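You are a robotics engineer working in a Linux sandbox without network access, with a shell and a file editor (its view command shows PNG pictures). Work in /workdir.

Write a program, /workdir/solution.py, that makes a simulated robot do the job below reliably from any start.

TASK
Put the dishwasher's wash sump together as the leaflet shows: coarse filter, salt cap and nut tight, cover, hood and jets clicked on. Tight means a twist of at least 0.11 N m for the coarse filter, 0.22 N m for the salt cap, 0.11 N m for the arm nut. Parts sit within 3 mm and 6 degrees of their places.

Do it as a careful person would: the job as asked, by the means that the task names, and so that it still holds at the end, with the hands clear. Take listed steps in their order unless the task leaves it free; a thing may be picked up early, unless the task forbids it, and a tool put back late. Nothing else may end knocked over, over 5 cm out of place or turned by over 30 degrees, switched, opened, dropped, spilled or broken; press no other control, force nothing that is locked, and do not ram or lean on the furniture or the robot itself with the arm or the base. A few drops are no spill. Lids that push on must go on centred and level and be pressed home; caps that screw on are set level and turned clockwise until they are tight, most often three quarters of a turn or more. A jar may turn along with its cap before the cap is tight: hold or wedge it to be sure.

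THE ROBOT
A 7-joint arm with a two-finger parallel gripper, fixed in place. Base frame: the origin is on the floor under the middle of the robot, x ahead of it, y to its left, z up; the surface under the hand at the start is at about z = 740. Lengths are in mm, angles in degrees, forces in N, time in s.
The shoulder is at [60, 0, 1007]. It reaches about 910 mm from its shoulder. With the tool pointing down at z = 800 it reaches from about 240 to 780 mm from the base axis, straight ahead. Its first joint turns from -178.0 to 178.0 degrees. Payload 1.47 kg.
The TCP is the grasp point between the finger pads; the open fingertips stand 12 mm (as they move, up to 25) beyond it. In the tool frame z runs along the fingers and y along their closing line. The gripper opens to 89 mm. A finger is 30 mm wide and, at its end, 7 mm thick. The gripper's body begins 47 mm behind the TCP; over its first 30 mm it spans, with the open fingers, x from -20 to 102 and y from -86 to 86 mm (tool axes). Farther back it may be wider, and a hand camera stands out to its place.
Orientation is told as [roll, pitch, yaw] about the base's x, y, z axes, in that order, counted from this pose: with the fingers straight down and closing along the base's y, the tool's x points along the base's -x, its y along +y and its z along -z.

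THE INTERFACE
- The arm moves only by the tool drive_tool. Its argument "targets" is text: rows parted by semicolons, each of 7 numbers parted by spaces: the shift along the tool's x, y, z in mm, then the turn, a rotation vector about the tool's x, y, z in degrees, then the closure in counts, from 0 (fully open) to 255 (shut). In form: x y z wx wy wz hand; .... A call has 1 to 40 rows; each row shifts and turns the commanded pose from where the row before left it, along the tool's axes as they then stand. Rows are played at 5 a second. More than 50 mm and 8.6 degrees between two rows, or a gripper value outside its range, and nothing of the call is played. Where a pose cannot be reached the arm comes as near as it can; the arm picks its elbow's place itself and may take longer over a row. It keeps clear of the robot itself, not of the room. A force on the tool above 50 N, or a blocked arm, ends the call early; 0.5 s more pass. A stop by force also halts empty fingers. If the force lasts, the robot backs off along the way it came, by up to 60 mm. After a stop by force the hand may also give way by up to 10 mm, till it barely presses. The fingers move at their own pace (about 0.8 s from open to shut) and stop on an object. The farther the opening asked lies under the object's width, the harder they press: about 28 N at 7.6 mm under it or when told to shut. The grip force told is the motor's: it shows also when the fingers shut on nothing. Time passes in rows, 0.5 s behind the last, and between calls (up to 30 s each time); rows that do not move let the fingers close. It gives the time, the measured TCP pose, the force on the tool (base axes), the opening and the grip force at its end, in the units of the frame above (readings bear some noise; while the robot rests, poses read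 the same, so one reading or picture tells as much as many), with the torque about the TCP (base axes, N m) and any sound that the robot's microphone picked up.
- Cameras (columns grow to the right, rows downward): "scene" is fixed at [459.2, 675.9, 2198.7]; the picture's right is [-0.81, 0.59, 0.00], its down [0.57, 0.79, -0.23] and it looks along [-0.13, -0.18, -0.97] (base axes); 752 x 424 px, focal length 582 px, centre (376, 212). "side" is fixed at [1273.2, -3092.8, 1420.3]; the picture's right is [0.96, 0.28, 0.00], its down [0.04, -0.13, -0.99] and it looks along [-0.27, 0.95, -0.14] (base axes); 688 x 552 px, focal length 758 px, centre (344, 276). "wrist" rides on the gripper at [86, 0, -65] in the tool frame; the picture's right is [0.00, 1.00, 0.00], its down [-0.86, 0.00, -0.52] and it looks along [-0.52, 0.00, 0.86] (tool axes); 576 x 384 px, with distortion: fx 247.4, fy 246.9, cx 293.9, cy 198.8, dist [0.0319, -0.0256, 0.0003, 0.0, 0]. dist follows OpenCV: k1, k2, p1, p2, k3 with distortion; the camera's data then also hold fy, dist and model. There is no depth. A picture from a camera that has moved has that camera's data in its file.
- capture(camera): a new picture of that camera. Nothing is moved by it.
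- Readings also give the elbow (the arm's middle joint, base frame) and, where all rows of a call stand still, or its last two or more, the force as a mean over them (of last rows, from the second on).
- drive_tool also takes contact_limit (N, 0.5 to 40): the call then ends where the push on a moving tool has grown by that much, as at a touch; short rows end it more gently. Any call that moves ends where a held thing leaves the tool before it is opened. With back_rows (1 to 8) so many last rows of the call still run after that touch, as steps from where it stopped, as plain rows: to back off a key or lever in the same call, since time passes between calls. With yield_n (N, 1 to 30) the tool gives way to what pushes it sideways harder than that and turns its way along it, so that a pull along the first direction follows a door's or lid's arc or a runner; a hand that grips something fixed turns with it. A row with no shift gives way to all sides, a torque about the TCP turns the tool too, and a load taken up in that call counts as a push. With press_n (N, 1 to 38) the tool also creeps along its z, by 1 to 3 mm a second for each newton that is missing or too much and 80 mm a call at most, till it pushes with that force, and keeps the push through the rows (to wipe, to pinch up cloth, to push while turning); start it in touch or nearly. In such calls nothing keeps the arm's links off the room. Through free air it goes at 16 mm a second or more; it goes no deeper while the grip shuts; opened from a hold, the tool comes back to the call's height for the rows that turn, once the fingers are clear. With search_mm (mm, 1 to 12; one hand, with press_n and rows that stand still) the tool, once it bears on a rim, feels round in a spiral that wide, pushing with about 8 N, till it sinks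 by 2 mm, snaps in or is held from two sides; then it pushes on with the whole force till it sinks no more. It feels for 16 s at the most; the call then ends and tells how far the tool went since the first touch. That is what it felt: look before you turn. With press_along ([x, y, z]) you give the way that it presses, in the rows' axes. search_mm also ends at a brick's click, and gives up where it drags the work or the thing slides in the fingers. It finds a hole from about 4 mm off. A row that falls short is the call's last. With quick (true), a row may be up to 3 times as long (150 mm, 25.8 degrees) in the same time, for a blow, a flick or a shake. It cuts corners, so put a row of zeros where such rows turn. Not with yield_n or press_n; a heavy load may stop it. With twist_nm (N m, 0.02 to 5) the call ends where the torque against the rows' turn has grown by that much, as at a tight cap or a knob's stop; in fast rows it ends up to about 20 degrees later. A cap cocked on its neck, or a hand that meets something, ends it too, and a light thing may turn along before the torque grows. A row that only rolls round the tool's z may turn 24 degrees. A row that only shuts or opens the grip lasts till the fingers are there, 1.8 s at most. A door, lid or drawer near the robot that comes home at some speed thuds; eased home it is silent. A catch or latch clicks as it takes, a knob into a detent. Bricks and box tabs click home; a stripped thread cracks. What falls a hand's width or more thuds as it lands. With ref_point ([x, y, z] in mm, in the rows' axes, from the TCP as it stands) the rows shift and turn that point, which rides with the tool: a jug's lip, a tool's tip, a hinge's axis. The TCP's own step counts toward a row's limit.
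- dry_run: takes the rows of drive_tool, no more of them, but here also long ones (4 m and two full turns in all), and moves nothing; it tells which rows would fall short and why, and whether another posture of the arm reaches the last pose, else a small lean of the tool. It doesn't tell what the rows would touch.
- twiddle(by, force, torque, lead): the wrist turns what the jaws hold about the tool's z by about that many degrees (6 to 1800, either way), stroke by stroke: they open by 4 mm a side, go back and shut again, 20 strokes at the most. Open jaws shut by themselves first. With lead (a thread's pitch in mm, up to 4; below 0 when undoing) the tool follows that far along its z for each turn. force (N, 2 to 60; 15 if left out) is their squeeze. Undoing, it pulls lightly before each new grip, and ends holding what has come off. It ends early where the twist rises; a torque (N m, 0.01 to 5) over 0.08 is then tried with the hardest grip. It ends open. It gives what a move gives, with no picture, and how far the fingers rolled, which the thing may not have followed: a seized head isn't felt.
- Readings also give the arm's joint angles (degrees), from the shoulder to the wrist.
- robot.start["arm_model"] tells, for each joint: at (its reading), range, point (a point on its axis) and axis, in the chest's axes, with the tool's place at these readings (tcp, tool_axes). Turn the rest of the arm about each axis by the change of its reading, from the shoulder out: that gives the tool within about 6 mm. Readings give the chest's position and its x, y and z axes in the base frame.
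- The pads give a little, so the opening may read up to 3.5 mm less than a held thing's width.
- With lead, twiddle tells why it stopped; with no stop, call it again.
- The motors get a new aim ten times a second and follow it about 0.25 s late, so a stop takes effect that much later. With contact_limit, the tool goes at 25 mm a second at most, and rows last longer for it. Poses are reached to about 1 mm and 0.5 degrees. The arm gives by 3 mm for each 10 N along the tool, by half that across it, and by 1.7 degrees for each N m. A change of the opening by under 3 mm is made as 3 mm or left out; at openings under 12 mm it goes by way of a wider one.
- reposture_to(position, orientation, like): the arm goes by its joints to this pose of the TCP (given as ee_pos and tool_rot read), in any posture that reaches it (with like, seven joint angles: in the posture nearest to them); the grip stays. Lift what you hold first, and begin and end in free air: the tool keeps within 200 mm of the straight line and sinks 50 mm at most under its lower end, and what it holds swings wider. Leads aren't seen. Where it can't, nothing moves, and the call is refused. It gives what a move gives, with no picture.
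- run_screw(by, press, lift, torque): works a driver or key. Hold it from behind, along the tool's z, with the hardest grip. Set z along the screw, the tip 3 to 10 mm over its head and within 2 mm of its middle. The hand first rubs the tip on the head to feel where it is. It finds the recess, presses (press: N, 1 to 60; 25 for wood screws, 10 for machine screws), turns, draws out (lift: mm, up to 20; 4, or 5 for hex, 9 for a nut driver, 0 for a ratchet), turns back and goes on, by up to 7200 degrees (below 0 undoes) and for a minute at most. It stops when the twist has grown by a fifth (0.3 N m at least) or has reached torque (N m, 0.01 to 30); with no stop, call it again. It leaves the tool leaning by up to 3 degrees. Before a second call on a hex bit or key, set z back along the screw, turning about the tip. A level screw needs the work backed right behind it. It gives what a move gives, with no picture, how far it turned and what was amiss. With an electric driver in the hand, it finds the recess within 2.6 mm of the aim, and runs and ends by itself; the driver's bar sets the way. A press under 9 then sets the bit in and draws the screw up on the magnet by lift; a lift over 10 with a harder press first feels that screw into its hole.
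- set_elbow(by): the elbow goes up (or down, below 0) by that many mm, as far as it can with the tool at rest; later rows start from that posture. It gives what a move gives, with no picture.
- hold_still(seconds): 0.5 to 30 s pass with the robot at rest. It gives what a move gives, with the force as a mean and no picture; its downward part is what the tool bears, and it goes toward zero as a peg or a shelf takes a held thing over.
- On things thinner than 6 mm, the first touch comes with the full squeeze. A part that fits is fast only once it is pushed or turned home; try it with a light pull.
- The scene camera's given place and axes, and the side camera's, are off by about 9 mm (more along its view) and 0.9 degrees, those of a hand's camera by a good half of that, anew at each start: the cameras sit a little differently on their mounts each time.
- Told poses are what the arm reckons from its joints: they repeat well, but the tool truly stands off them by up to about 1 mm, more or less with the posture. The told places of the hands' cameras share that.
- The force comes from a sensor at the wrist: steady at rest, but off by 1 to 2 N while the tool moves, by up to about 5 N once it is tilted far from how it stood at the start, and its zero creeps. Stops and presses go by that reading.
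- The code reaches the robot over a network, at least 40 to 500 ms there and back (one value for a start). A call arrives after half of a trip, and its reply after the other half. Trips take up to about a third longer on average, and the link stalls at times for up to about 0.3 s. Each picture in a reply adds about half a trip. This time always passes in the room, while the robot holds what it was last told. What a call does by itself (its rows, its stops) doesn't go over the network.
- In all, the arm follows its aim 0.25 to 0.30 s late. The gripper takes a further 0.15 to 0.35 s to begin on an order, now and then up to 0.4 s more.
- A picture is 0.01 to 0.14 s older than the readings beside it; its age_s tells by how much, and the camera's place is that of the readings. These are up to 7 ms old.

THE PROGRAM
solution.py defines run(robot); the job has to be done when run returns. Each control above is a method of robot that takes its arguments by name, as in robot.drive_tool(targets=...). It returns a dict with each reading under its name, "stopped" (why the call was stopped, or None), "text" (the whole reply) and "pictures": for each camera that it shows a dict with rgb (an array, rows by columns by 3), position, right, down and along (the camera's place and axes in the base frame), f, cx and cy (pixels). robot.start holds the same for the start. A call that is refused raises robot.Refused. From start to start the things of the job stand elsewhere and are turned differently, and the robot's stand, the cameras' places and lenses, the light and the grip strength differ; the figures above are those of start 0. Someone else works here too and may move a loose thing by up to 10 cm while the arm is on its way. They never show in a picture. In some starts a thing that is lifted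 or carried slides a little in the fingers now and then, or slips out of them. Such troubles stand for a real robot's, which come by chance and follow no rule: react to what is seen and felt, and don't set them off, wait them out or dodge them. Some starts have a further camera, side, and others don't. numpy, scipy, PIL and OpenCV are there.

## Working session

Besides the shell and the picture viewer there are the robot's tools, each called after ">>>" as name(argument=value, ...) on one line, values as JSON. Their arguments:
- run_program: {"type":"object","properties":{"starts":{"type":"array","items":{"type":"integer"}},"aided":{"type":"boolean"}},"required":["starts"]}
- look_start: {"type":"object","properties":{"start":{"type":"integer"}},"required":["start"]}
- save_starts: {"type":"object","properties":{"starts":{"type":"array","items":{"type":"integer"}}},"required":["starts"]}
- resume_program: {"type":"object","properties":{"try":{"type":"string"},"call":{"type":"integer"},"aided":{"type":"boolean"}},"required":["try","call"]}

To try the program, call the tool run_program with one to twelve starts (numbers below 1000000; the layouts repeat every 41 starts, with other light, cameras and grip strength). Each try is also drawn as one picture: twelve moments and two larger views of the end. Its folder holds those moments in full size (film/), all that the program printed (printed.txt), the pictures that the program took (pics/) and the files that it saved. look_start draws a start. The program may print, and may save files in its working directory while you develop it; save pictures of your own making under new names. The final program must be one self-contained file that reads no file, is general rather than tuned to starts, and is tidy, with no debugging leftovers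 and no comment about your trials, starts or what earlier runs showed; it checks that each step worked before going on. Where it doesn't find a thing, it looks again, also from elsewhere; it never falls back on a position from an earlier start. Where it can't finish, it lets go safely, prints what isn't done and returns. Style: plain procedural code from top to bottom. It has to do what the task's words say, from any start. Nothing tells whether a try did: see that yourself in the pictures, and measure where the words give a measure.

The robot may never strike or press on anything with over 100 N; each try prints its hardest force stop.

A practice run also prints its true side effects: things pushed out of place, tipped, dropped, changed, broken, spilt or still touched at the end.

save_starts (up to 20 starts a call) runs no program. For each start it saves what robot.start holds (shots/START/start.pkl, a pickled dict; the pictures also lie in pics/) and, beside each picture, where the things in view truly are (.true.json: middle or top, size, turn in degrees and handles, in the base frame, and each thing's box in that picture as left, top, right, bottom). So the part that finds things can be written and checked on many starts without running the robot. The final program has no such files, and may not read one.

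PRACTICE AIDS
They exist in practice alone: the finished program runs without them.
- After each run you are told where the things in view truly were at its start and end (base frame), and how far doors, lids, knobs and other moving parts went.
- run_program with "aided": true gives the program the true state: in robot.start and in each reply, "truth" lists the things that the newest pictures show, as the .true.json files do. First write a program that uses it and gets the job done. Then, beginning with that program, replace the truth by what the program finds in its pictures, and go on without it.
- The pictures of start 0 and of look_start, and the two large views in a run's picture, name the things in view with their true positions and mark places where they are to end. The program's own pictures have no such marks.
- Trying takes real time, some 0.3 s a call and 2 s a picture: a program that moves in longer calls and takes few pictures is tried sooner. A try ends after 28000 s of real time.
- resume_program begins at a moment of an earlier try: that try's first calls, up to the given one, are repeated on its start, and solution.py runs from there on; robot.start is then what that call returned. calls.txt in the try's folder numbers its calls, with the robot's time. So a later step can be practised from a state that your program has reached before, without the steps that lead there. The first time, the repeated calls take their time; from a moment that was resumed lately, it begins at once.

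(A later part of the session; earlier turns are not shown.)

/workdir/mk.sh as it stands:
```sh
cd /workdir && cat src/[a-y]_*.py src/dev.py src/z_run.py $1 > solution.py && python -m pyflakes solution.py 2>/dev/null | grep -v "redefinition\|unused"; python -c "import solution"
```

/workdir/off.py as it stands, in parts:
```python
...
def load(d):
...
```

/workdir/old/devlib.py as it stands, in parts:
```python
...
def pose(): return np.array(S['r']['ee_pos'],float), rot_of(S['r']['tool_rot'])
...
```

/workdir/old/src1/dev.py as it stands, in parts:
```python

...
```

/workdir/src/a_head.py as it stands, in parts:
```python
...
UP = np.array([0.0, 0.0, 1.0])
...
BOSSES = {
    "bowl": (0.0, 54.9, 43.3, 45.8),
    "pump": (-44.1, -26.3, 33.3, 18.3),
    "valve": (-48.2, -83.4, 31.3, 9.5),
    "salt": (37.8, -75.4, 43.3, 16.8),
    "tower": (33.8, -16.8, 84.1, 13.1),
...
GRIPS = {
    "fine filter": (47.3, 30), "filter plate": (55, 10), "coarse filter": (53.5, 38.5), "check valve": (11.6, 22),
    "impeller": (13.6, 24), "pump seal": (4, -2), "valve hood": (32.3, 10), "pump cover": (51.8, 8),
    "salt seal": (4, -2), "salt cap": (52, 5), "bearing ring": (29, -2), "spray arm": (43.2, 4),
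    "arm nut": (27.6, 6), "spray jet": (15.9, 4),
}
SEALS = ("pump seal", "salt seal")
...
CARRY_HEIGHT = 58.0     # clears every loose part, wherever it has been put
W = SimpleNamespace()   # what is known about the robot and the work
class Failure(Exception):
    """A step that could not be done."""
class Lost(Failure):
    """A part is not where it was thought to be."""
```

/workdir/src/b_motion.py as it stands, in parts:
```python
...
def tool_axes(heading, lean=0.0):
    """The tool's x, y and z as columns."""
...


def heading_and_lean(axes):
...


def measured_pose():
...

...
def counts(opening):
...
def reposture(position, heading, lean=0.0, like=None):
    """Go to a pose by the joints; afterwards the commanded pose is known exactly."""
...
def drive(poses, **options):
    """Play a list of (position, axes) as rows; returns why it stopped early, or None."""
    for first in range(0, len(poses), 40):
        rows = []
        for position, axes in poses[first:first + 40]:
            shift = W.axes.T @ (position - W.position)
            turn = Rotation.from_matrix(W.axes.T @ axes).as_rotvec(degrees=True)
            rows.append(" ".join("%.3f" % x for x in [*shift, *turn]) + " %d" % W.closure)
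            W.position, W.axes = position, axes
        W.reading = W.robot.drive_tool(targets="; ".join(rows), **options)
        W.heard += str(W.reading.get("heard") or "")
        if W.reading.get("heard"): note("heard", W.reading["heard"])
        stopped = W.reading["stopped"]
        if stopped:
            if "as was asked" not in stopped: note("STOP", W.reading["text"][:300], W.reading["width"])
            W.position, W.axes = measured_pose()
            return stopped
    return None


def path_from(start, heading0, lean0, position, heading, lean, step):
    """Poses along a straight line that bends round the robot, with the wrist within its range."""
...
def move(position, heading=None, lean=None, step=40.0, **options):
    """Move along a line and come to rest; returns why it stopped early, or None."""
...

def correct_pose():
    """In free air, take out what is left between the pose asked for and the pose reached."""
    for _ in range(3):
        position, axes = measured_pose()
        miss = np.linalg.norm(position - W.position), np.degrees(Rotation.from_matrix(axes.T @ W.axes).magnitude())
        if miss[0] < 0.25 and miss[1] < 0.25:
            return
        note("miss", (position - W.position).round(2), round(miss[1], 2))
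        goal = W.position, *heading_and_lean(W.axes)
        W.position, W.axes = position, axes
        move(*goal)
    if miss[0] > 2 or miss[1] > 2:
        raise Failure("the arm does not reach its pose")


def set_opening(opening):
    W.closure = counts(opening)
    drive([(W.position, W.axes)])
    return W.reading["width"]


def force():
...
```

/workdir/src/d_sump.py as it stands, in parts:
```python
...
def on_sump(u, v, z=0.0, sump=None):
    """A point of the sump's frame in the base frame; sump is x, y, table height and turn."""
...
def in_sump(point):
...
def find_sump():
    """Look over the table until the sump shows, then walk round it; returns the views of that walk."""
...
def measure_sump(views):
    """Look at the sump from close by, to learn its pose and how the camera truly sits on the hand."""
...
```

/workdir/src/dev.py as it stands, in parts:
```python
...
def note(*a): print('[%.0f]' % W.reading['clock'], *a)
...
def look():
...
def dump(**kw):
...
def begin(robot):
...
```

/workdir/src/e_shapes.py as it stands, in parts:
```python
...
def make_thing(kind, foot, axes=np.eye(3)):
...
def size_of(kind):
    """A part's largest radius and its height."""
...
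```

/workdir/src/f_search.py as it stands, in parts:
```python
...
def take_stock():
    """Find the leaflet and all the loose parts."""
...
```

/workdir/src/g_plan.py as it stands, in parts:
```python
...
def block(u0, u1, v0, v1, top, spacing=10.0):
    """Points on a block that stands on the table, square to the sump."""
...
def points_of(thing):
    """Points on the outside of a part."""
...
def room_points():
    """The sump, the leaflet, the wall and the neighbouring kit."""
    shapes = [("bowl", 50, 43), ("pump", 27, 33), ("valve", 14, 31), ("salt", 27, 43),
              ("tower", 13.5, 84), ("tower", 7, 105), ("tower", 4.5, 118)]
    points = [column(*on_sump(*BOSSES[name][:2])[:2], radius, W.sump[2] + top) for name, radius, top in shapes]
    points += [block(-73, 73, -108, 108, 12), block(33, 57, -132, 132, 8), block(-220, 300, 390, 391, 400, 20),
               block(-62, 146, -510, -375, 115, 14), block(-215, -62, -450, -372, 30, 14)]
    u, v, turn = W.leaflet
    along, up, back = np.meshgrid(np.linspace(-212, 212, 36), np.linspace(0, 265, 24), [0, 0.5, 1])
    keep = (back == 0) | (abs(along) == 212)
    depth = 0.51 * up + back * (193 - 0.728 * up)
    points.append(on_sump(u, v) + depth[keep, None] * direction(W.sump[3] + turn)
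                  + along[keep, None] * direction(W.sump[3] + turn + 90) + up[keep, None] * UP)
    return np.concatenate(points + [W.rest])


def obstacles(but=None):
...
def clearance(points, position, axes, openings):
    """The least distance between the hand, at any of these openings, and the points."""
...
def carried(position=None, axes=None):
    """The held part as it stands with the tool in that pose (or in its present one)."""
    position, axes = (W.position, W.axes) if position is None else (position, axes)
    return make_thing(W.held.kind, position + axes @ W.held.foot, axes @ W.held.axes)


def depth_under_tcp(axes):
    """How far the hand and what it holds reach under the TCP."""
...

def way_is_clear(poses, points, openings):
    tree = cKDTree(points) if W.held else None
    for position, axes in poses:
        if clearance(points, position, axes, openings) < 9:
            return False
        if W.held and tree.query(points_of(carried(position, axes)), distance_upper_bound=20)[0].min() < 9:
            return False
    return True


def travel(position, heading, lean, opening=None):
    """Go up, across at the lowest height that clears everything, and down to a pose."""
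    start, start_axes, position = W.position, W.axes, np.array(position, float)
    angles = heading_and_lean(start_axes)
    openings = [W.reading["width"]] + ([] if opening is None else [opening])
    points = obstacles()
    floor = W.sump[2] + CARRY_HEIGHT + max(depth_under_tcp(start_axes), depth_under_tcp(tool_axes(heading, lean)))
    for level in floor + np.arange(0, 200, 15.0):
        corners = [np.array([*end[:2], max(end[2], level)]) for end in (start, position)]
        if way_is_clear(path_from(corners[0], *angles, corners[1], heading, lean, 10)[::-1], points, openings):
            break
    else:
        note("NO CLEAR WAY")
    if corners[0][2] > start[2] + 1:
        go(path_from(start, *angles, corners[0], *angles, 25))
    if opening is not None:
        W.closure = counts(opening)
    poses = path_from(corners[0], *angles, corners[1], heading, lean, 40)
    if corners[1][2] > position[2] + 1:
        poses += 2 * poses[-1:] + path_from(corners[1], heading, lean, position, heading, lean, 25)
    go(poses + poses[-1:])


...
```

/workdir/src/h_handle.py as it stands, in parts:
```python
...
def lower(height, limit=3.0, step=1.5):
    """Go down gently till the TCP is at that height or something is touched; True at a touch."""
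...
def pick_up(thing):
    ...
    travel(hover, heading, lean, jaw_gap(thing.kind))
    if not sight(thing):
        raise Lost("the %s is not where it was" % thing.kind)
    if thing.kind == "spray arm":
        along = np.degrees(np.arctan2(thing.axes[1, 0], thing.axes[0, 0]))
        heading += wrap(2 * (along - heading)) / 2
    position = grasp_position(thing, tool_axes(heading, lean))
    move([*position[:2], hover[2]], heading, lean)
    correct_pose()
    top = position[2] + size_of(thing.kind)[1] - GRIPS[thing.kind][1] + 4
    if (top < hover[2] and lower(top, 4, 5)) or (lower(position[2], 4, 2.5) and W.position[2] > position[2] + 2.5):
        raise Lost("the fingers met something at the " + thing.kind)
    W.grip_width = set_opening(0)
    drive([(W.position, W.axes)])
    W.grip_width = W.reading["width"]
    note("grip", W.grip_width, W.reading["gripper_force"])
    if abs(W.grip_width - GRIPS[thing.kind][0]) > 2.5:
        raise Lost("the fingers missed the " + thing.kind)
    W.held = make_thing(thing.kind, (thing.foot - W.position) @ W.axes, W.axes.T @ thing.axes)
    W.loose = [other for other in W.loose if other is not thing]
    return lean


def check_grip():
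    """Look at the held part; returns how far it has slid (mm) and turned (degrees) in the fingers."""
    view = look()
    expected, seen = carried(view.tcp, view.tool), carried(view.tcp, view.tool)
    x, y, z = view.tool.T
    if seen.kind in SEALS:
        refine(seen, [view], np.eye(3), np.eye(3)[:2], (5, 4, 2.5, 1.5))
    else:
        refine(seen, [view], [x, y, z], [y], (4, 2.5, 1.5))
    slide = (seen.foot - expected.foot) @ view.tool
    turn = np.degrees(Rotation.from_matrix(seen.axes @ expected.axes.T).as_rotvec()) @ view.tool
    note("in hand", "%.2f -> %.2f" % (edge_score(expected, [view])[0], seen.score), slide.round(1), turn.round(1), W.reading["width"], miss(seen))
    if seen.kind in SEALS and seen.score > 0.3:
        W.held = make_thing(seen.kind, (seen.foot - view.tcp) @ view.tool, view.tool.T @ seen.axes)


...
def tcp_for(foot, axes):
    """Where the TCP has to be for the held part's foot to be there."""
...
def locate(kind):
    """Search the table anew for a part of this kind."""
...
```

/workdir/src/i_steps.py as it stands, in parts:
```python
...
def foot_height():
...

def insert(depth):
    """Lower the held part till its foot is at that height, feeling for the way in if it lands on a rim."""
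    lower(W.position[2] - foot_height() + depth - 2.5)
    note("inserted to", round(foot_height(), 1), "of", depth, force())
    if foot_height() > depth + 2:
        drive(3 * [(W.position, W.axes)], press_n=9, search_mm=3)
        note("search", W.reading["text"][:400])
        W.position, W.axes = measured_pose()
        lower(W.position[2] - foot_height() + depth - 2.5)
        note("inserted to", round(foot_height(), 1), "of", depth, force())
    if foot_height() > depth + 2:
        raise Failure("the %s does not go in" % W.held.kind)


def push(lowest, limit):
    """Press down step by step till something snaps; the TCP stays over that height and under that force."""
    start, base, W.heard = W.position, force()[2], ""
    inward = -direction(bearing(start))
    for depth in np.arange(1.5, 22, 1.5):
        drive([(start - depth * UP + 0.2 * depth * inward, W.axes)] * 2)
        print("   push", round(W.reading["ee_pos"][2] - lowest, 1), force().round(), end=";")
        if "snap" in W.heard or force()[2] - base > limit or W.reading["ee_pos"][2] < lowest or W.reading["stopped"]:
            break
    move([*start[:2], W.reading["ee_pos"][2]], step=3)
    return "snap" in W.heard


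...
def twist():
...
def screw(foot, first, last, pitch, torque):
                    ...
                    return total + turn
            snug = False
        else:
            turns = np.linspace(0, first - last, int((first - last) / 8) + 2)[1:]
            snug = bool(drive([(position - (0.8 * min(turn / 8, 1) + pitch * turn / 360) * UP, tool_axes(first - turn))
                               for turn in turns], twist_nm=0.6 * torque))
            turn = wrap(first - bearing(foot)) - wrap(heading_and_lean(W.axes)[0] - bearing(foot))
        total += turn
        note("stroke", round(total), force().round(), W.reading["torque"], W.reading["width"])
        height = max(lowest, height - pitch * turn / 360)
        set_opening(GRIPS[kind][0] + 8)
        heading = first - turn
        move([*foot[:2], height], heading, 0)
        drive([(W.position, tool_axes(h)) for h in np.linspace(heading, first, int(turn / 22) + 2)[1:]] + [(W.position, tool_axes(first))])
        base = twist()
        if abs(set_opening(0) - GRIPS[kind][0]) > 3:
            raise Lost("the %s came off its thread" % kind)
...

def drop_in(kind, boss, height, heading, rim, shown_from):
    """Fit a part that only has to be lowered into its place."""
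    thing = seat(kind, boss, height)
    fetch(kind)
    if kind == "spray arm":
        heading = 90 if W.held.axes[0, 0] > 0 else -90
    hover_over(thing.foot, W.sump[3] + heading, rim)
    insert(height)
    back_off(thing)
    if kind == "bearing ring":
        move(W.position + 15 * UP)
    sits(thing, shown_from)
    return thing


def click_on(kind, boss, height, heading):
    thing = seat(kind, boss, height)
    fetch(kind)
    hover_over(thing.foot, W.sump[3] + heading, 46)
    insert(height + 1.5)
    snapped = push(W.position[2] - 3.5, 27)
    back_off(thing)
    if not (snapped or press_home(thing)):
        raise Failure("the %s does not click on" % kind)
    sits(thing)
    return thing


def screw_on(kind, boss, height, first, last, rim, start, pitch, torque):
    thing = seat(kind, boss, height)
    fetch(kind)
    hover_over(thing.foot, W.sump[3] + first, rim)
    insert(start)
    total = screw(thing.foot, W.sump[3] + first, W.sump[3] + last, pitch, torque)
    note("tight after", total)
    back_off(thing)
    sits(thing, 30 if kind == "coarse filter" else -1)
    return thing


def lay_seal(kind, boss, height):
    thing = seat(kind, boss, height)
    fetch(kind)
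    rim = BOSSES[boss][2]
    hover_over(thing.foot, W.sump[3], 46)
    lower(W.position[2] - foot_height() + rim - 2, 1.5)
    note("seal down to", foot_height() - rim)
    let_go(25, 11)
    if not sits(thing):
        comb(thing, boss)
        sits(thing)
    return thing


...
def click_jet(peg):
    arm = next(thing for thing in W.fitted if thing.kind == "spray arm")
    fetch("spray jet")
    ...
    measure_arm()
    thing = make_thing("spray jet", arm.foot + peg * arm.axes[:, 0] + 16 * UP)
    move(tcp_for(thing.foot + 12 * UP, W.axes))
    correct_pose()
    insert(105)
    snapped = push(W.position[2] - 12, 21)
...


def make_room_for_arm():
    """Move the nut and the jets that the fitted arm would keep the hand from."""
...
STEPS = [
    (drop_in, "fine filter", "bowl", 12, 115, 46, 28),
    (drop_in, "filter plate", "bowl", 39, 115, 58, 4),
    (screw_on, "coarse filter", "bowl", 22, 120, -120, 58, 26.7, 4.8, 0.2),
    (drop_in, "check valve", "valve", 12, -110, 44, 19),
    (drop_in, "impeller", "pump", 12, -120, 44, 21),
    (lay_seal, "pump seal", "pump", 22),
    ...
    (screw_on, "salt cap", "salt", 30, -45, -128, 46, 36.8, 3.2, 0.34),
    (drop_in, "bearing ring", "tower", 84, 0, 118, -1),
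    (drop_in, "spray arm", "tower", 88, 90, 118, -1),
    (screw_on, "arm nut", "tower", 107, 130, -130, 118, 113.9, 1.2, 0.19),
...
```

>>> run_program(starts=[20], aided=true)

```text
start 20: the program ran to its end; ended at 137 s after 58 calls; force stops 0; side effects: none; picture: runs/020_start20/film.png
truly, at the start (base frame, mm): fine filter middle [562.0, 258.0, 763.0], turned -170.0 degrees; filter plate middle [315.0, 222.0, 749.0], turned -74.0 degrees; pump impeller middle [534.0, 183.0, 757.0], turned 137.0 degrees; pump seal middle [508.0, -329.0, 751.0], turned -98.0 degrees; check valve middle [388.0, -201.0, 756.0], turned -139.0 degrees; salt seal middle [424.0, -317.0, 751.0], turned -98.0 degrees; bearing ring middle [349.0, -306.0, 751.0], turned -98.0 degrees; spray arm middle [292.0, -6.0, 752.0], turned -91.0 degrees; coarse filter middle [541.0, 112.0, 764.0], turned -85.0 degrees; pump cover middle [433.0, 141.0, 753.0], turned -179.0 degrees; valve hood middle [576.0, -75.0, 754.0], turned 175.0 degrees; salt cap middle [475.0, -198.0, 750.0], turned -78.0 degrees; arm nut middle [328.0, -223.0, 749.0], turned -19.0 degrees; spray jet middle [343.0, -156.0, 748.0], turned 97.0 degrees; spray jet middle [346.0, 52.0, 748.0], turned 179.0 degrees; spray jet middle [284.0, -303.0, 748.0], turned 123.0 degrees
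truly, at the end (base frame, mm): fine filter middle [450.0, 13.0, 781.0], turned 31.0 degrees; filter plate middle [315.0, 222.0, 749.0], turned -74.0 degrees; pump impeller middle [534.0, 183.0, 757.0], turned 137.0 degrees; pump seal middle [508.0, -329.0, 751.0], turned -98.0 degrees; check valve middle [388.0, -201.0, 756.0], turned -139.0 degrees; salt seal middle [424.0, -317.0, 751.0], turned -98.0 degrees; bearing ring middle [349.0, -306.0, 751.0], turned -98.0 degrees; spray arm middle [292.0, -6.0, 752.0], turned -91.0 degrees; coarse filter middle [541.0, 112.0, 764.0], turned -85.0 degrees; pump cover middle [433.0, 141.0, 753.0], turned -179.0 degrees; valve hood middle [576.0, -75.0, 754.0], turned 175.0 degrees; salt cap middle [475.0, -198.0, 750.0], turned -78.0 degrees; arm nut middle [328.0, -223.0, 749.0], turned -19.0 degrees; spray jet middle [343.0, -156.0, 748.0], turned 97.0 degrees; spray jet middle [346.0, 52.0, 748.0], turned 179.0 degrees; spray jet middle [284.0, -303.0, 748.0], turned 123.0 degrees
[8] sump score (0.3769341, array([512., 252., 740., 160.]))
[12] sump score (0.79965186, array([454., -38., 740.,   0.]))
[65] sump [452.54 -40.5  739.47   0.13] mount [ 0.06  0.26 -0.03  2.55  0.51  4.73] agreement 0.6833333333333333
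[84] leaflet (187.5, -28.0, -7.0) [] 16
[84] pick fine filter [109. 298.   0.] heading 17 lean 0
[84] NO CLEAR WAY
[120] sight fine filter 0.75 TRUE[-0.   0.3  0.7] t0
[121] miss [ 0.47 -0.92 -0.07] 0.11
[122] miss [-0.03  0.78  0.13] 0.11
[124] miss [ 0.47 -0.52  0.13] 0.11
[131] grip 48.0 27.9
[137] STOP clock: 136.7
ee_pos: [453.6, 13.8, 852.6]
tool_rot: [-0.1, 0.0, -64.7]
wrist_force: [0.3, 0.5, 0.2]
torque: [-0.07, 0.05, 0.0]
width: 36.4
gripper_force: 0.9
joint angles: [51.3, -6.1, -49.3, 142.1, -7.0, 42.2, -108.0]
elbow: [93.3, -23.0, 1302.2]
joints allow a turn about the tool's z of: [280.0, - 36.4
[137] FAILED the arm was stopped: stopped in row 15: the held thing left the tool; the commanded pose is now the measured one
```

```bash
cd /workdir && tail -12 runs/020_start20/calls.txt | cut -c1-250; ls runs/020_start20 runs/020_start20/film; grep -n "miss\|t=" runs/009_start3/printed.txt | head -8 | cut -c1-150
```

```text
47 120.1 s drive_tool
48 120.2 s capture
49 121.4 s drive_tool
50 122.5 s drive_tool
51 123.5 s drive_tool
52 124.6 s drive_tool
53 126.1 s drive_tool
54 128.5 s drive_tool
55 130.3 s drive_tool
56 131.3 s drive_tool
57 132.6 s drive_tool
58 136.7 s drive_tool
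runs/020_start20:
calls.txt
film
film.png
log.pkl
pics
printed.txt
solution.py

runs/020_start20/film:
00_0s.png
01_8s.png
02_21s.png
03_29s.png
04_50s.png
05_58s.png
06_71s.png
07_78s.png
08_115s.png
09_121s.png
10_137s.png
11_137s.png
2:grip fine filter t=16.7 [505.1, 311.1, 793.6] [0.0, 0.1, -145.1] F [-0.6, 0.3, 0.1] T [-0.03, -0.08, 0.0] w 47.3 27.9 stop: None {'mean force': [-0.
6:grip filter plate t=59.3 [326.3, 304.3, 770.2] [0.1, 0.1, -131.2] F [-0.6, 0.6, 3.0] T [-0.1, -0.12, 0.0] w 55.1 27.4 stop: None {'mean force': [-0.
11:grip coarse filter t=103.2 [565.5, 226.1, 800.7] [-0.1, 0.1, -16.0] F [-0.1, -0.1, 0.4] T [0.01, -0.02, 0.01] w 53.6 27.2 stop: None {'mean force':
13: t=138.2 [453.6, 114.1, 827.2] [0.0, 0.0, -64.9] F [-5.2, -3.1, 7.9] T [-0.02, 0.04, 0.0] w 53.6 27.1 stop: None {}
26:twiddle t=166.5 [453.1, 114.7, 824.4] [0.0, 0.1, 176.4] F [0.0, 0.3, 0.1] T [-0.04, 0.0, 0.0] w 67.3 0.0 stop: the twist at the wrist rose to the t
```

View /workdir/runs/020_start20/film.png

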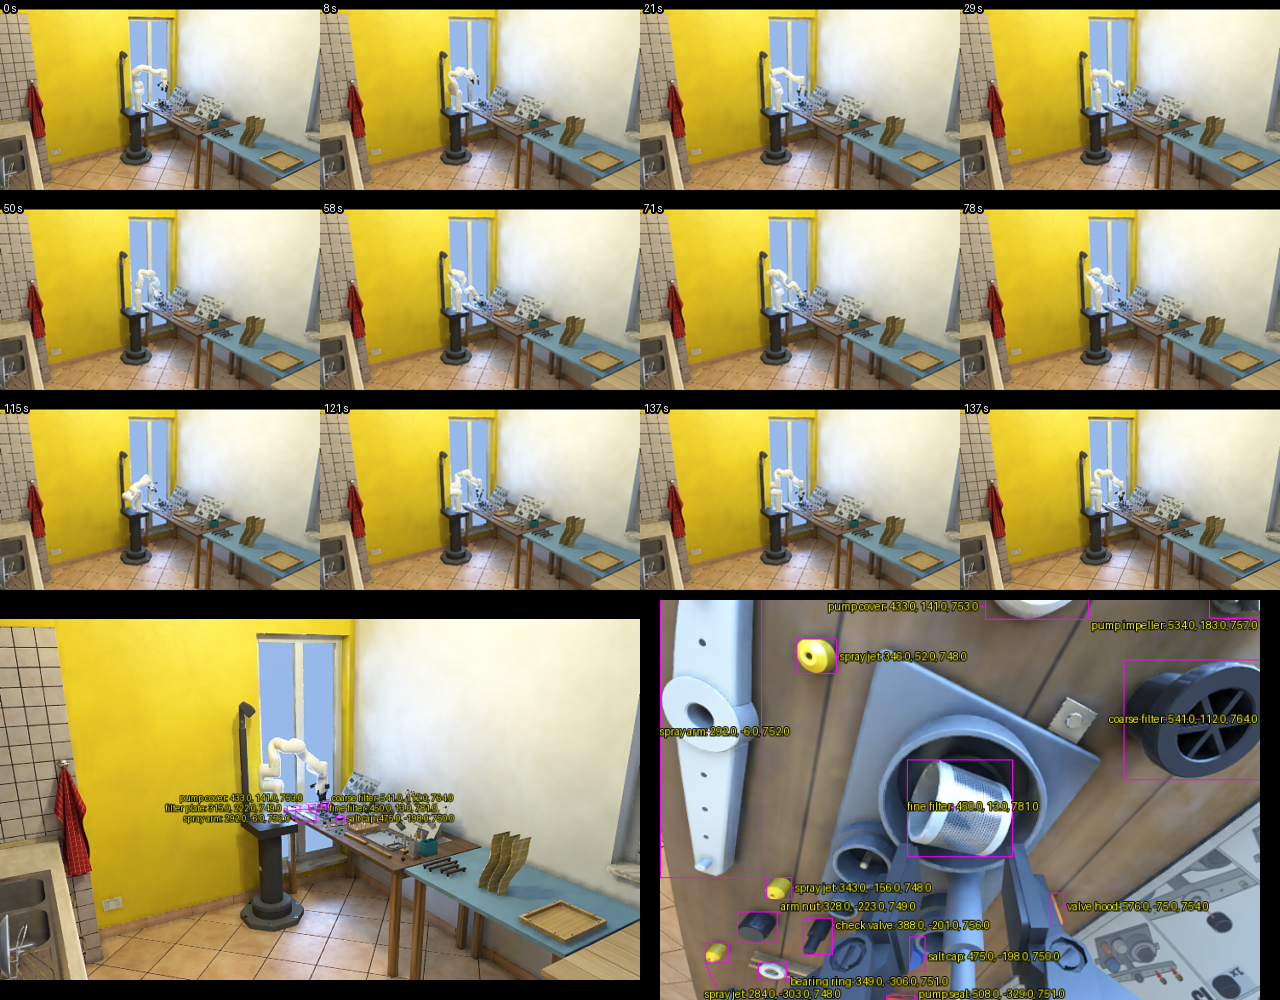

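```bash
cd /workdir && cat > e20.py <<'E'
def run(robot):
    begin(robot); W.heard=''; W.closure=counts(58)
    def rep(t): print(t,(measured_pose()[0]-W.position).round(2),np.round(np.subtract(heading_and_lean(measured_pose()[1]),heading_and_lean(W.axes)),2),np.round(W.reading['joint angles'],1) if t[0]=='*' else '')
    def hold(): W.reading=robot.hold_still(seconds=1.0); rep('   hold')
    rep('*start'); hold(); hold()
    for d in ([0,.5,0],[0,.5,0],[0,.5,0],[0,-.5,0],[0,-.5,0],[0,-.5,0],[.5,0,0],[-.5,0,0],[0,0,20],[0,0,-20],[0,20,0],[0,-20,0]):
        move(W.position+d); rep('*%s'%d); hold()
    move([453,14,880],115,0); rep('*far'); hold(); hold()
    move([453,14,860],step=2); rep('*down'); hold()
    reposture([453,14,860],115,0); rep('*repo'); hold()
    move([453,14,880],step=2); rep('*up'); hold()
    move([405,-124,900],-110,0); rep('*far'); hold(); hold()
    move([405,-124,860],step=2); rep('*down'); hold()
    print(robot.dry_run(targets='0 0 -20 0 0 0 100; 600 0 0 0 0 0 100; 0 0 0 0 90 0 100'))
E
sh mk.sh e20.py
```

```text
(no output)
```

>>> resume_program(try="020_start20", call=47)

```text
start 20: the program ran to its end; ended at 192 s after 41 calls; force stops 0; side effects: none; picture: runs/021_start20/film.png
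truly, at the start (base frame, mm): fine filter middle [562.0, 258.0, 763.0], turned -170.0 degrees; filter plate middle [315.0, 222.0, 749.0], turned -74.0 degrees; pump impeller middle [534.0, 183.0, 757.0], turned 137.0 degrees; pump seal middle [508.0, -329.0, 751.0], turned -98.0 degrees; check valve middle [388.0, -201.0, 756.0], turned -139.0 degrees; salt seal middle [424.0, -317.0, 751.0], turned -98.0 degrees; bearing ring middle [349.0, -306.0, 751.0], turned -98.0 degrees; spray arm middle [292.0, -6.0, 752.0], turned -91.0 degrees; coarse filter middle [541.0, 112.0, 764.0], turned -85.0 degrees; pump cover middle [433.0, 141.0, 753.0], turned -179.0 degrees; valve hood middle [576.0, -75.0, 754.0], turned 175.0 degrees; salt cap middle [475.0, -198.0, 750.0], turned -78.0 degrees; arm nut middle [328.0, -223.0, 749.0], turned -19.0 degrees; spray jet middle [343.0, -156.0, 748.0], turned 97.0 degrees; spray jet middle [346.0, 52.0, 748.0], turned 179.0 degrees; spray jet middle [284.0, -303.0, 748.0], turned 123.0 degrees
truly, at the end (base frame, mm): fine filter middle [562.0, 258.0, 763.0], turned -170.0 degrees; filter plate middle [315.0, 222.0, 749.0], turned -74.0 degrees; pump impeller middle [534.0, 183.0, 757.0], turned 137.0 degrees; pump seal middle [508.0, -329.0, 751.0], turned -98.0 degrees; check valve middle [388.0, -201.0, 756.0], turned -139.0 degrees; salt seal middle [424.0, -317.0, 751.0], turned -98.0 degrees; bearing ring middle [349.0, -306.0, 751.0], turned -98.0 degrees; spray arm middle [292.0, -6.0, 752.0], turned -91.0 degrees; coarse filter middle [541.0, 112.0, 764.0], turned -85.0 degrees; pump cover middle [433.0, 141.0, 753.0], turned -179.0 degrees; valve hood middle [576.0, -75.0, 754.0], turned 175.0 degrees; salt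 cap middle [475.0, -198.0, 750.0], turned -78.0 degrees; arm nut middle [328.0, -223.0, 749.0], turned -19.0 degrees; spray jet middle [343.0, -156.0, 748.0], turned 97.0 degrees; spray jet middle [346.0, 52.0, 748.0], turned 179.0 degrees; spray jet middle [284.0, -303.0, 748.0], turned 123.0 degrees
*start [0. 0. 0.] [0. 0.] [ 64.7  35.7 -43.9 103.4  30.2  53.3  -9.5]
   hold [-0.2  0.3  0.2] [0.1 0. ] 
   hold [-0.2  0.4  0.2] [0.1 0. ] 
*[0, 0.5, 0] [0.3 0.6 0.2] [0.1 0. ] [ 64.7  35.8 -43.8 103.2  30.2  53.4  -9.4]
   hold [0.2 0.6 0.2] [0.1 0. ] 
*[0, 0.5, 0] [0.2 0.1 0.2] [0.1 0. ] [ 64.7  35.7 -43.8 103.2  30.2  53.4  -9.4]
   hold [0.2 0.1 0.2] [0.1 0. ] 
*[0, 0.5, 0] [0.1 1.2 0.2] [0.1 0. ] [ 64.7  35.8 -43.7 103.1  30.2  53.4  -9.2]
   hold [0.1 1.1 0.2] [0.1 0. ] 
*[0, -0.5, 0] [0.5 0.  0.2] [0.1 0. ] [ 64.6  35.7 -43.8 103.2  30.2  53.4  -9.4]
   hold [0.5 0.1 0.1] [0.1 0. ] 
*[0, -0.5, 0] [0.5 0.6 0.1] [0.1 0. ] [ 64.6  35.7 -43.8 103.2  30.2  53.4  -9.4]
   hold [0.5 0.6 0.1] [0.1 0. ] 
*[0, -0.5, 0] [0.5 1.1 0.1] [0.1 0. ] [ 64.6  35.7 -43.8 103.2  30.2  53.4  -9.4]
   hold [0.5 1.1 0.1] [0.1 0. ] 
*[0.5, 0, 0] [0.7 0.9 0.2] [0.1 0. ] [ 64.5  35.8 -43.7 103.   30.2  53.4  -9.5]
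   hold [0.7 0.9 0.2] [0.1 0. ] 
*[-0.5, 0, 0] [-0.2  0.4  0.3] [0.1 0. ] [ 64.7  35.6 -43.8 103.4  30.1  53.3  -9.4]
   hold [-0.2  0.5  0.2] [0.1 0. ] 
*[0, 0, 20] [0.6 0.6 0.5] [0.1 0.1] [ 65.2  33.7 -44.8 102.5  28.3  55.5  -8.3]
   hold [0.6 0.5 0.3] [0.1 0. ] 
*[0, 0, -20] [0.  0.  0.4] [-0.  0.] [ 64.2  35.4 -43.3 103.4  29.6  53.2  -9.2]
   hold [0.1 0.1 0.6] [0.1 0. ] 
*[0, 20, 0] [-0.1  0.8  0.1] [ 0.1 -0. ] [ 64.5  36.8 -42.2 100.9  29.7  54.1  -7. ]
   hold [0.  0.6 0.3] [0.1 0. ] 
*[0, -20, 0] [0.8 0.3 0.1] [-0.  0.] [ 63.7  35.2 -42.6 103.3  29.3  53.   -8.9]
   hold [0.8 0.6 0.1] [0.1 0. ] 
*far [0.7 0.2 0.2] [ 0.3 -0. ] [  55.8  -12.4  -53.2  140.3  -13.2   47.7 -103.1]
   hold [0.9 0.4 0.3] [ 0.3 -0. ] 
   hold [0.9 0.4 0.3] [ 0.3 -0. ] 
*down [0.7 0.1 0.5] [ 0.3 -0. ] [  56.8   -8.9  -54.8  141.8  -10.4   43.6 -105.3]
   hold [0.8 0.2 0.6] [ 0.3 -0. ] 
*repo [-0.6 -0.3 -0.4] [ 0.3 -0. ] [  56.7   -9.1  -54.7  142.1  -10.7   43.4 -105.2]
   hold [0.3 0.1 0.3] [ 0.3 -0. ] 
*up [ 0.   0.4 -0.4] [ 0.3 -0. ] [  55.3  -12.3  -52.7  140.5  -13.2   47.6 -103. ]
   hold [-0.1  0.4 -0.5] [ 0.3 -0. ] 
*far [ 0.2 -0.3 -2.1] [ 0.1 -0.1] [  6.8 -16.3 -26.1 144.2  -9.1  50.6  97.3]
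   hold [ 0.2 -0.2 -2.2] [ 0.2 -0.1] 
   hold [ 0.2 -0.2 -2.1] [ 0.2 -0.1] 
*down [ 0.   0.4 -1.3] [0.2 0. ] [  7.1 -11.3 -27.1 147.3  -7.5  42.7  95.8]
   hold [ 0.1  0.4 -1.1] [ 0.2 -0.1] 
{'stopped': None, 'text': 'every row is in reach', 'every row is in reach': '', 'pictures': {}}
```

```bash
cd /workdir && python - <<'E'
s=open('/workdir/src/b_motion.py').read()
a=s.index('def correct_pose'); b=s.index('def set_opening')
s=s[:a]+'''def correct_pose(tolerance):
    """In free air, take out what is left between the pose asked for and the pose reached."""
    goal = W.position, *heading_and_lean(W.axes)
    for _ in range(4):
        position, axes = measured_pose()
        miss, askew = position - goal[0], np.degrees(Rotation.from_matrix(axes.T @ W.axes).magnitude())
        if np.hypot(*miss[:2]) < tolerance and abs(miss[2]) < 0.7 and askew < 0.6:
            return
        W.position, W.axes = W.position + 0.7 * miss, W.axes if askew < 0.6 else axes
        move(*goal)
    note("miss", miss.round(2), round(askew, 2))
    if np.linalg.norm(miss) > 3 or askew > 2:
        raise Failure("the arm does not reach its pose")


'''+s[b:]
s=s.replace('note("STOP", W.reading["text"][:300], W.reading["width"])','note("STOP", stopped[:70], W.reading["width"], W.reading["ee_pos"], W.reading["wrist_force"])')
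open('/workdir/src/b_motion.py','w').write(s)

s=open('/workdir/src/g_plan.py').read()
s=s.replace("position, axes = (W.position, W.axes) if position is None else (position, axes)","position, axes = measured_pose() if position is None else (position, axes)")
a=s.index('def way_is_clear'); b=s.index('    if corners[0][2] > start[2] + 1')
s=s[:a]+'''def room_on_way(poses, points, opening):
    """The least clearance of the hand and of what it holds along these poses, up to 10 mm."""
    points = points[points[:, 2] > min(position[2] - depth_under_tcp(axes) for position, axes in poses[::4]) - 15]
    room = min(clearance(points, *pose, [opening]) for pose in poses)
    if W.held:
        swept = np.concatenate([position + points_of(W.held) @ axes.T for position, axes in poses])
        room = min(room, cKDTree(points).query(swept, distance_upper_bound=20)[0].min())
    return min(room, 10)


def travel(position, heading, lean, opening=None):
    """Go up, across at the lowest height that clears everything, and down to a pose."""
    start, position, angles, points = W.position, np.array(position, float), heading_and_lean(W.axes), obstacles()
    floor = W.sump[2] + CARRY_HEIGHT + max(depth_under_tcp(W.axes), depth_under_tcp(tool_axes(heading, lean)))
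    room, corners = -np.inf, None
    for level in floor + np.arange(0, 200, 15.0):
        ends = [np.array([*end[:2], max(end[2], level)]) for end in (start, position)]
        found = room_on_way(path_from(ends[0], *angles, ends[1], heading, lean, 12), points, opening or W.reading["width"])
        if found > room + 0.5:
            room, corners = found, ends
        if room > 9:
            break
    if room < 8: note("NARROW WAY", room)
'''+s[b:]
s=s.replace("block(-62, 146, -510, -375, 115, 14)","block(-62, 146, -510, -375, 55, 14), block(-55, 140, -500, -392, 113, 14)")
open('/workdir/src/g_plan.py','w').write(s)

s=open('/workdir/src/h_handle.py').read()
s=s.replace("    correct_pose()\n","    correct_pose(0.9)\n")
s=s.replace('''    W.grip_width = set_opening(0)
    drive([(W.position, W.axes)])
    W.grip_width = W.reading["width"]
''','''    W.grip_width = set_opening(0)
''')
s=s.replace('''    W.held = make_thing(thing.kind, (thing.foot - W.position) @ W.axes, W.axes.T @ thing.axes)
''','''    position, axes = measured_pose()
    W.held = make_thing(thing.kind, (thing.foot - position) @ axes, W.axes.T @ thing.axes)
    W.held.foot[1] = 2 - size_of(thing.kind)[0] if thing.kind in SEALS else 0
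''')
s=s.replace('''    note("grip", W.grip_width, W.reading["gripper_force"])
''','').replace('''raise Lost("the fingers missed the " + thing.kind)''','''raise Lost("the fingers missed the " + thing.kind + str(W.grip_width))''')
open('/workdir/src/h_handle.py','w').write(s)

s=open('/workdir/src/i_steps.py').read()
s=s.replace('''    check_grip()
    move(tcp_for(spot, axes), heading, lean)
    correct_pose()
''','''    check_grip()
''')
a=s.index('def insert'); b=s.index('    note("inserted to"')
s=s[:a]+'''def line_up(foot, entry):
    """Bring the held part to just over the height where it enters its place, and centre it there."""
    goal = tcp_for(np.array([*foot[:2], W.sump[2] + entry + 3]), W.axes)
    move([*goal[:2], W.position[2]])
    lower(goal[2], 3, 3)
    correct_pose(0.3)


def insert(foot, entry, depth):
    """Lower the held part till its foot is at that depth, feeling for the way in if it lands on a rim."""
    line_up(foot, entry)
    lower(W.position[2] - foot_height() + depth - 2.5)
'''+s[b:]
s=s.replace('note("search", W.reading["text"][:400])','note("SEARCH", W.reading["stopped"], W.reading["ee_pos"], force())')
s=s.replace("def drop_in(kind, boss, height, heading, rim, shown_from):","def drop_in(kind, boss, height, heading, rim, entry, shown_from):").replace("    insert(height)\n","    insert(thing.foot, entry, height)\n")
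s=s.replace("insert(height + 1.5)","insert(thing.foot, BOSSES[boss][2], height + 1.5)").replace("insert(start)","insert(thing.foot, rim, start)")
s=s.replace('''    lower(W.position[2] - foot_height() + rim - 2, 1.5)''','''    line_up(thing.foot, rim + 3)
    lower(W.position[2] - foot_height() + rim - 2, 1.5)''')
s=s.replace("        correct_pose()\n","        correct_pose(0.4)\n")
s=s.replace('''    move(tcp_for(thing.foot + 12 * UP, W.axes))
    correct_pose()
    insert(105)''','''    insert(thing.foot, 112, 105)''')
s=s.replace('"bowl", 12, 115, 46, 28','"bowl", 12, 115, 46, 24, 28').replace('39, 115, 58, 4)','39, 115, 58, 44, 4)').replace('12, -110, 44, 19','12, -110, 44, 32, 19').replace('12, -120, 44, 21','12, -120, 44, 34, 21').replace('84, 0, 118, -1','84, 0, 118, 106, -1').replace('88, 90, 118, -1','88, 90, 118, 106, -1')
s=s.replace('''        print("   push", round(W.reading["ee_pos"][2] - lowest, 1), force().round(), end=";")''','''        print("%.1f:%.0f" % (W.reading["ee_pos"][2] - lowest, force()[2]), end=" ")''')
s=s.replace('''        note("stroke", round(total), force().round(), W.reading["torque"], W.reading["width"])''','''        print("|%d F%.0f,%.0f T%.2f" % (total, np.hypot(*force()[:2]), force()[2], twist() - base), end=" ")''')
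open('/workdir/src/i_steps.py','w').write(s)
E
cat > src/z_run.py <<'E'


def attempt(step, *details):
    """Do a step; where its part gets lost, look for it and begin again."""
    kind = details[0] if step is not click_jet else "spray jet"
    for _ in range(3):
        try:
            W.fitted.append(step(*details))
            return
        except Lost as mishap:
            note("LOST", mishap)
            W.held = None
            W.reading = W.robot.hold_still(seconds=1.5)
            look()
            set_opening(min(GRIPS[kind][0] + 11, 88))
            travel(W.position + 100 * UP, W.sump[3], 31)
            look()
            note([(in_sump(t['centre']).round(), t['tilt']) for t in W.truth or [] if kind in t['name']])
            locate(kind)
    raise Failure("gave up")


def run(robot):
    begin(robot)
    W.held, W.heard, W.loose, W.fitted, W.rest, W.leaflet = None, "", [], [], np.zeros((0, 3)), (140, 20, 0)
    try:
        measure_sump(find_sump())
        take_stock()
        for step in STEPS:
            W.tag = str(step[1])
            if step[1] == "spray arm":
                make_room_for_arm()
            attempt(*step)
        travel(on_sump(-100, 0, 250), W.sump[3], 31)
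        look()
    except Failure as failure:
        note("FAILED", failure)
    finally:
        dump()
E
sh mk.sh; python - <<'E'
exec(open('/workdir/off.py').read())
V=load('/workdir/runs/008_start3'); T={}
for v in V:
    for t in v.truth:
        if 'hoop' in t['name'] or 'prong' in t['name']: T[tuple(t['centre'])]=t
for t in T.values(): print(t['name'],in_sump(t['centre']).round(),t['size'],t['yaw'],t['foot_top_z'])
E
```

```text
plate hoop [ -14. -430.   58.] [5.0, 90.0, 107.0] 0.0 [744.0, 851.0]
plate hoop [  20. -430.   58.] [5.0, 90.0, 107.0] 0.0 [744.0, 851.0]
plate hoop [ -48. -430.   58.] [5.0, 90.0, 107.0] 0.0 [744.0, 851.0]
plate hoop [  54. -430.   58.] [5.0, 90.0, 107.0] 0.0 [744.0, 851.0]
plate hoop [  88. -430.   58.] [5.0, 90.0, 107.0] 0.0 [744.0, 851.0]
hoop packing [  37. -430.   14.] [112.0, 200.0, 28.0] -90.0 [740.0, 768.0]
prong tip [-158. -377.    9.] [17.0, 17.0, 18.0] -90.0 [740.0, 758.0]
```

>>> run_program(starts=[3], aided=true)

```text
start 3: the program ran to its end; ended at 150 s after 63 calls; force stops 0; side effects: sump fine is still touched; picture: runs/022_start3/film.png
truly, at the start (base frame, mm): fine filter middle [505.0, 311.0, 763.0], turned -55.0 degrees; filter plate middle [326.0, 304.0, 749.0], turned -65.0 degrees; pump impeller middle [432.0, 370.0, 757.0], turned -79.0 degrees; pump seal middle [590.0, -213.0, 751.0], turned -95.0 degrees; check valve middle [270.0, -271.0, 756.0], turned -31.0 degrees; salt seal middle [506.0, -206.0, 751.0], turned -95.0 degrees; bearing ring middle [431.0, -200.0, 751.0], turned -95.0 degrees; spray arm middle [286.0, 47.0, 752.0], turned -88.0 degrees; coarse filter middle [565.0, 226.0, 764.0], turned -146.0 degrees; pump cover middle [624.0, 340.0, 753.0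], turned 133.0 degrees; valve hood middle [370.0, -147.0, 754.0], turned -148.0 degrees; salt cap middle [573.0, -87.0, 750.0], turned -105.0 degrees; arm nut middle [449.0, -271.0, 749.0], turned 22.0 degrees; spray jet middle [338.0, 9.0, 748.0], turned 106.0 degrees; spray jet middle [265.0, -150.0, 748.0], turned -167.0 degrees; spray jet middle [403.0, -89.0, 748.0], turned -168.0 degrees
truly, at the end (base frame, mm): fine filter middle [470.0, 198.0, 788.0], turned -3.0 degrees; filter plate middle [326.0, 304.0, 749.0], turned -65.0 degrees; spray arm middle [286.0, 47.0, 752.0], turned -88.0 degrees; coarse filter middle [565.0, 226.0, 764.0], turned -146.0 degrees; pump cover middle [624.0, 340.0, 753.0], turned 133.0 degrees; valve hood middle [370.0, -147.0, 754.0], turned -148.0 degrees; salt cap middle [573.0, -87.0, 750.0], turned -105.0 degrees; spray jet middle [338.0, 9.0, 748.0], turned 106.0 degrees; spray jet middle [403.0, -89.0, 748.0], turned -168.0 degrees; sump leaflet middle [760.0, 65.0, 873.0], turned -97.0 degrees; ring rest middle [511.0, -206.0, 744.0], turned -95.0 degrees
[5] sump score (0.404154, array([ 566.,  254.,  740., -160.]))
[10] sump score (0.63398707, array([452.,  62., 740.,   0.]))
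[70] sump [453.6   59.84 739.06   0.14] mount [ 0.09  0.08  0.01  2.45 -5.86 -4.78] agreement 0.7330128205128205
[90] leaflet (212.5, 17.0, -8.0) [('impeller', [-20.0, 311.0, 0.0], 0.35)] 16
[90] pick fine filter [ 52. 251.   0.] heading 25 lean 0
[125] sight fine filter 0.74 TRUE[ 0.4 -1.   1.1] t0
[131] miss [1.65 0.16 0.24] 0.44
[141] in hand 0.51 -> 0.59 [-1.6  0.1  0.7] [ 0.  -0.2 -0. ] 48.1 TRUE[1.2 0.3 1.5] t0
[150] miss [17.48 85.72 -1.2 ] 38.84
[150] FAILED the arm does not reach its pose
```

```bash
cd /workdir && python - <<'E'
import pickle,numpy as np
for r in ('022_start3','020_start20'):
  for e in pickle.load(open('runs/%s/log.pkl'%r,'rb'))['log']: print(e['tag'][-12:],e['reading']['ee_pos'],e['reading']['tool_rot'],np.round(e['reading']['joint angles']).astype(int)) if r[2]=='2' else 0
s=pickle.load(open('shots/3/start.pkl','rb')); print([j['range'] for j in s['arm_model']['joints']] if 'joints' in s['arm_model'] else s['arm_model'])
E
tail -9 runs/022_start3/calls.txt
```

```text
 find_sump [467.4, 190.8, 1057.1] [0.0, 31.0, -155.0] [ 22 -27   2 140   2  36  -1]
 find_sump [502.9, -79.0, 1057.4] [0.0, 31.1, 170.0] [ -1 -28  -9 140  -7  36   5]
 find_sump [412.3, 45.9, 925.1] [0.0, 31.2, -171.2] [ 10 -39  -5 171  -5  17   1]
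 find_sump [433.0, 87.2, 905.1] [-0.4, 31.0, 118.9] [-38 -28  64 146  -8  44  91]
 find_sump [423.2, 19.8, 934.2] [-0.2, 0.1, 49.1] [-47 -27  46 140  22  61 116]
 find_sump [516.6, 12.9, 931.9] [0.2, -9.9, 149.1] [-38   8  39 114   0  68  32]
 find_sump [437.7, 15.5, 905.3] [0.3, 30.8, -110.8] [ -20  -16    7  148   43   51 -110]
 find_sump [419.1, 80.5, 934.5] [0.2, -0.1, -41.1] [ -10  -19   22  140    8   57 -133]
measure_sump [438.1, 130.0, 829.6] [0.0, -0.1, -49.9] [ -10    0   29  142    0   38 -111]
measure_sump [463.5, 144.4, 828.8] [-0.1, -0.2, -110.0] [ -6   6  26 136  -4  39 -47]
measure_sump [453.4, 154.8, 829.2] [0.0, 31.1, 90.0] [  6  18  30 122 -37  68 148]
measure_sump [504.1, 42.4, 889.3] [0.0, 0.2, -179.7] [-11   1  16 129   0  49   6]
measure_sump [369.6, 9.6, 828.9] [0.2, 30.9, -179.6] [-15 -22  42 169 108   1 -81]
measure_sump [499.6, -45.4, 828.9] [0.1, -0.1, 120.1] [ -13   33   11   96  172  -52 -120]
measure_sump [403.5, -10.7, 823.8] [-0.2, 0.1, 49.9] [-21  17  23 122 170 -42 -41]
 look_down [305.6, -190.6, 939.3] [0.1, 30.8, -179.7] [  32  -55  -54  145  135  -48 -175]
 look_down [505.0, -190.1, 939.1] [0.0, 31.0, -179.9] [  84  -46  -84  116  121  -47 -157]
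 look_down [504.6, 59.9, 939.8] [0.1, 31.1, -179.8] [ 108  -15  -82  125  132  -36 -123]
 look_down [503.9, 303.2, 939.5] [0.0, 30.9, -179.8] [175 -60 -92 100  88 -86 -84]
 look_down [338.7, 302.7, 941.7] [-0.8, 31.2, 179.3] [176 -31 -92 126 111 -70 -61]
 look_down [338.3, 53.5, 937.5] [-0.7, 31.2, 179.4] [103 -59 -45 162 108 -75 -80]
filter sight [540.4, 305.2, 827.3] [-0.7, 0.7, -155.4] [  25   69   28   36  154  -78 -163]
r check_grip [475.1, 202.7, 851.8] [-0.1, -0.2, -105.7] [ -18   81   96   97  100  -95 -175]
{'at': [72.38, -35.17, -35.28, 112.36, -19.62, 97.08, -140.32], 'range': [[-175.0, 175.0], [-116.0, 118.0], [-175.0, 175.0], [-3.0, 181.0], [-175.0, 175.0], [-95.0, 178.0], [-175.0, 175.0]], 'point': [[60.0, 0.0, 0.0], [60.0, 0.0, 0.0], [8.9, -160.8, 239.5], [48.4, -136.6, 264.2], [319.2, 55.2, 379.1], [319.2, 55.2, 379.1], [377.6, 103.9, 282.1]], 'axis': [[0.0, 0.0, 1.0], [-0.9531, 0.3028, 0.0], [-0.1744, -0.549, 0.8175], [-0.6351, 0.6971, 0.3326], [0.7622, 0.6354, 0.1239], [-0.6402, 0.7682, -0.0006], [0.0009, 0.0, -1.0]], 'slides': [False, False, False, False, False, False, False], 'tcp': [377.8, 103.9, 132.3], 'tool_axes': [[-1.0, -0.0023, -0.0009], [-0.0023, 1.0, 0.0], [0.0009, 0.0, -1.0]]}
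55 138.6 s drive_tool
56 140.9 s drive_tool
57 141.1 s capture
58 142.4 s drive_tool
59 145.8 s drive_tool
60 146.7 s drive_tool
61 147.7 s drive_tool
62 148.6 s drive_tool
63 149.6 s drive_tool
```

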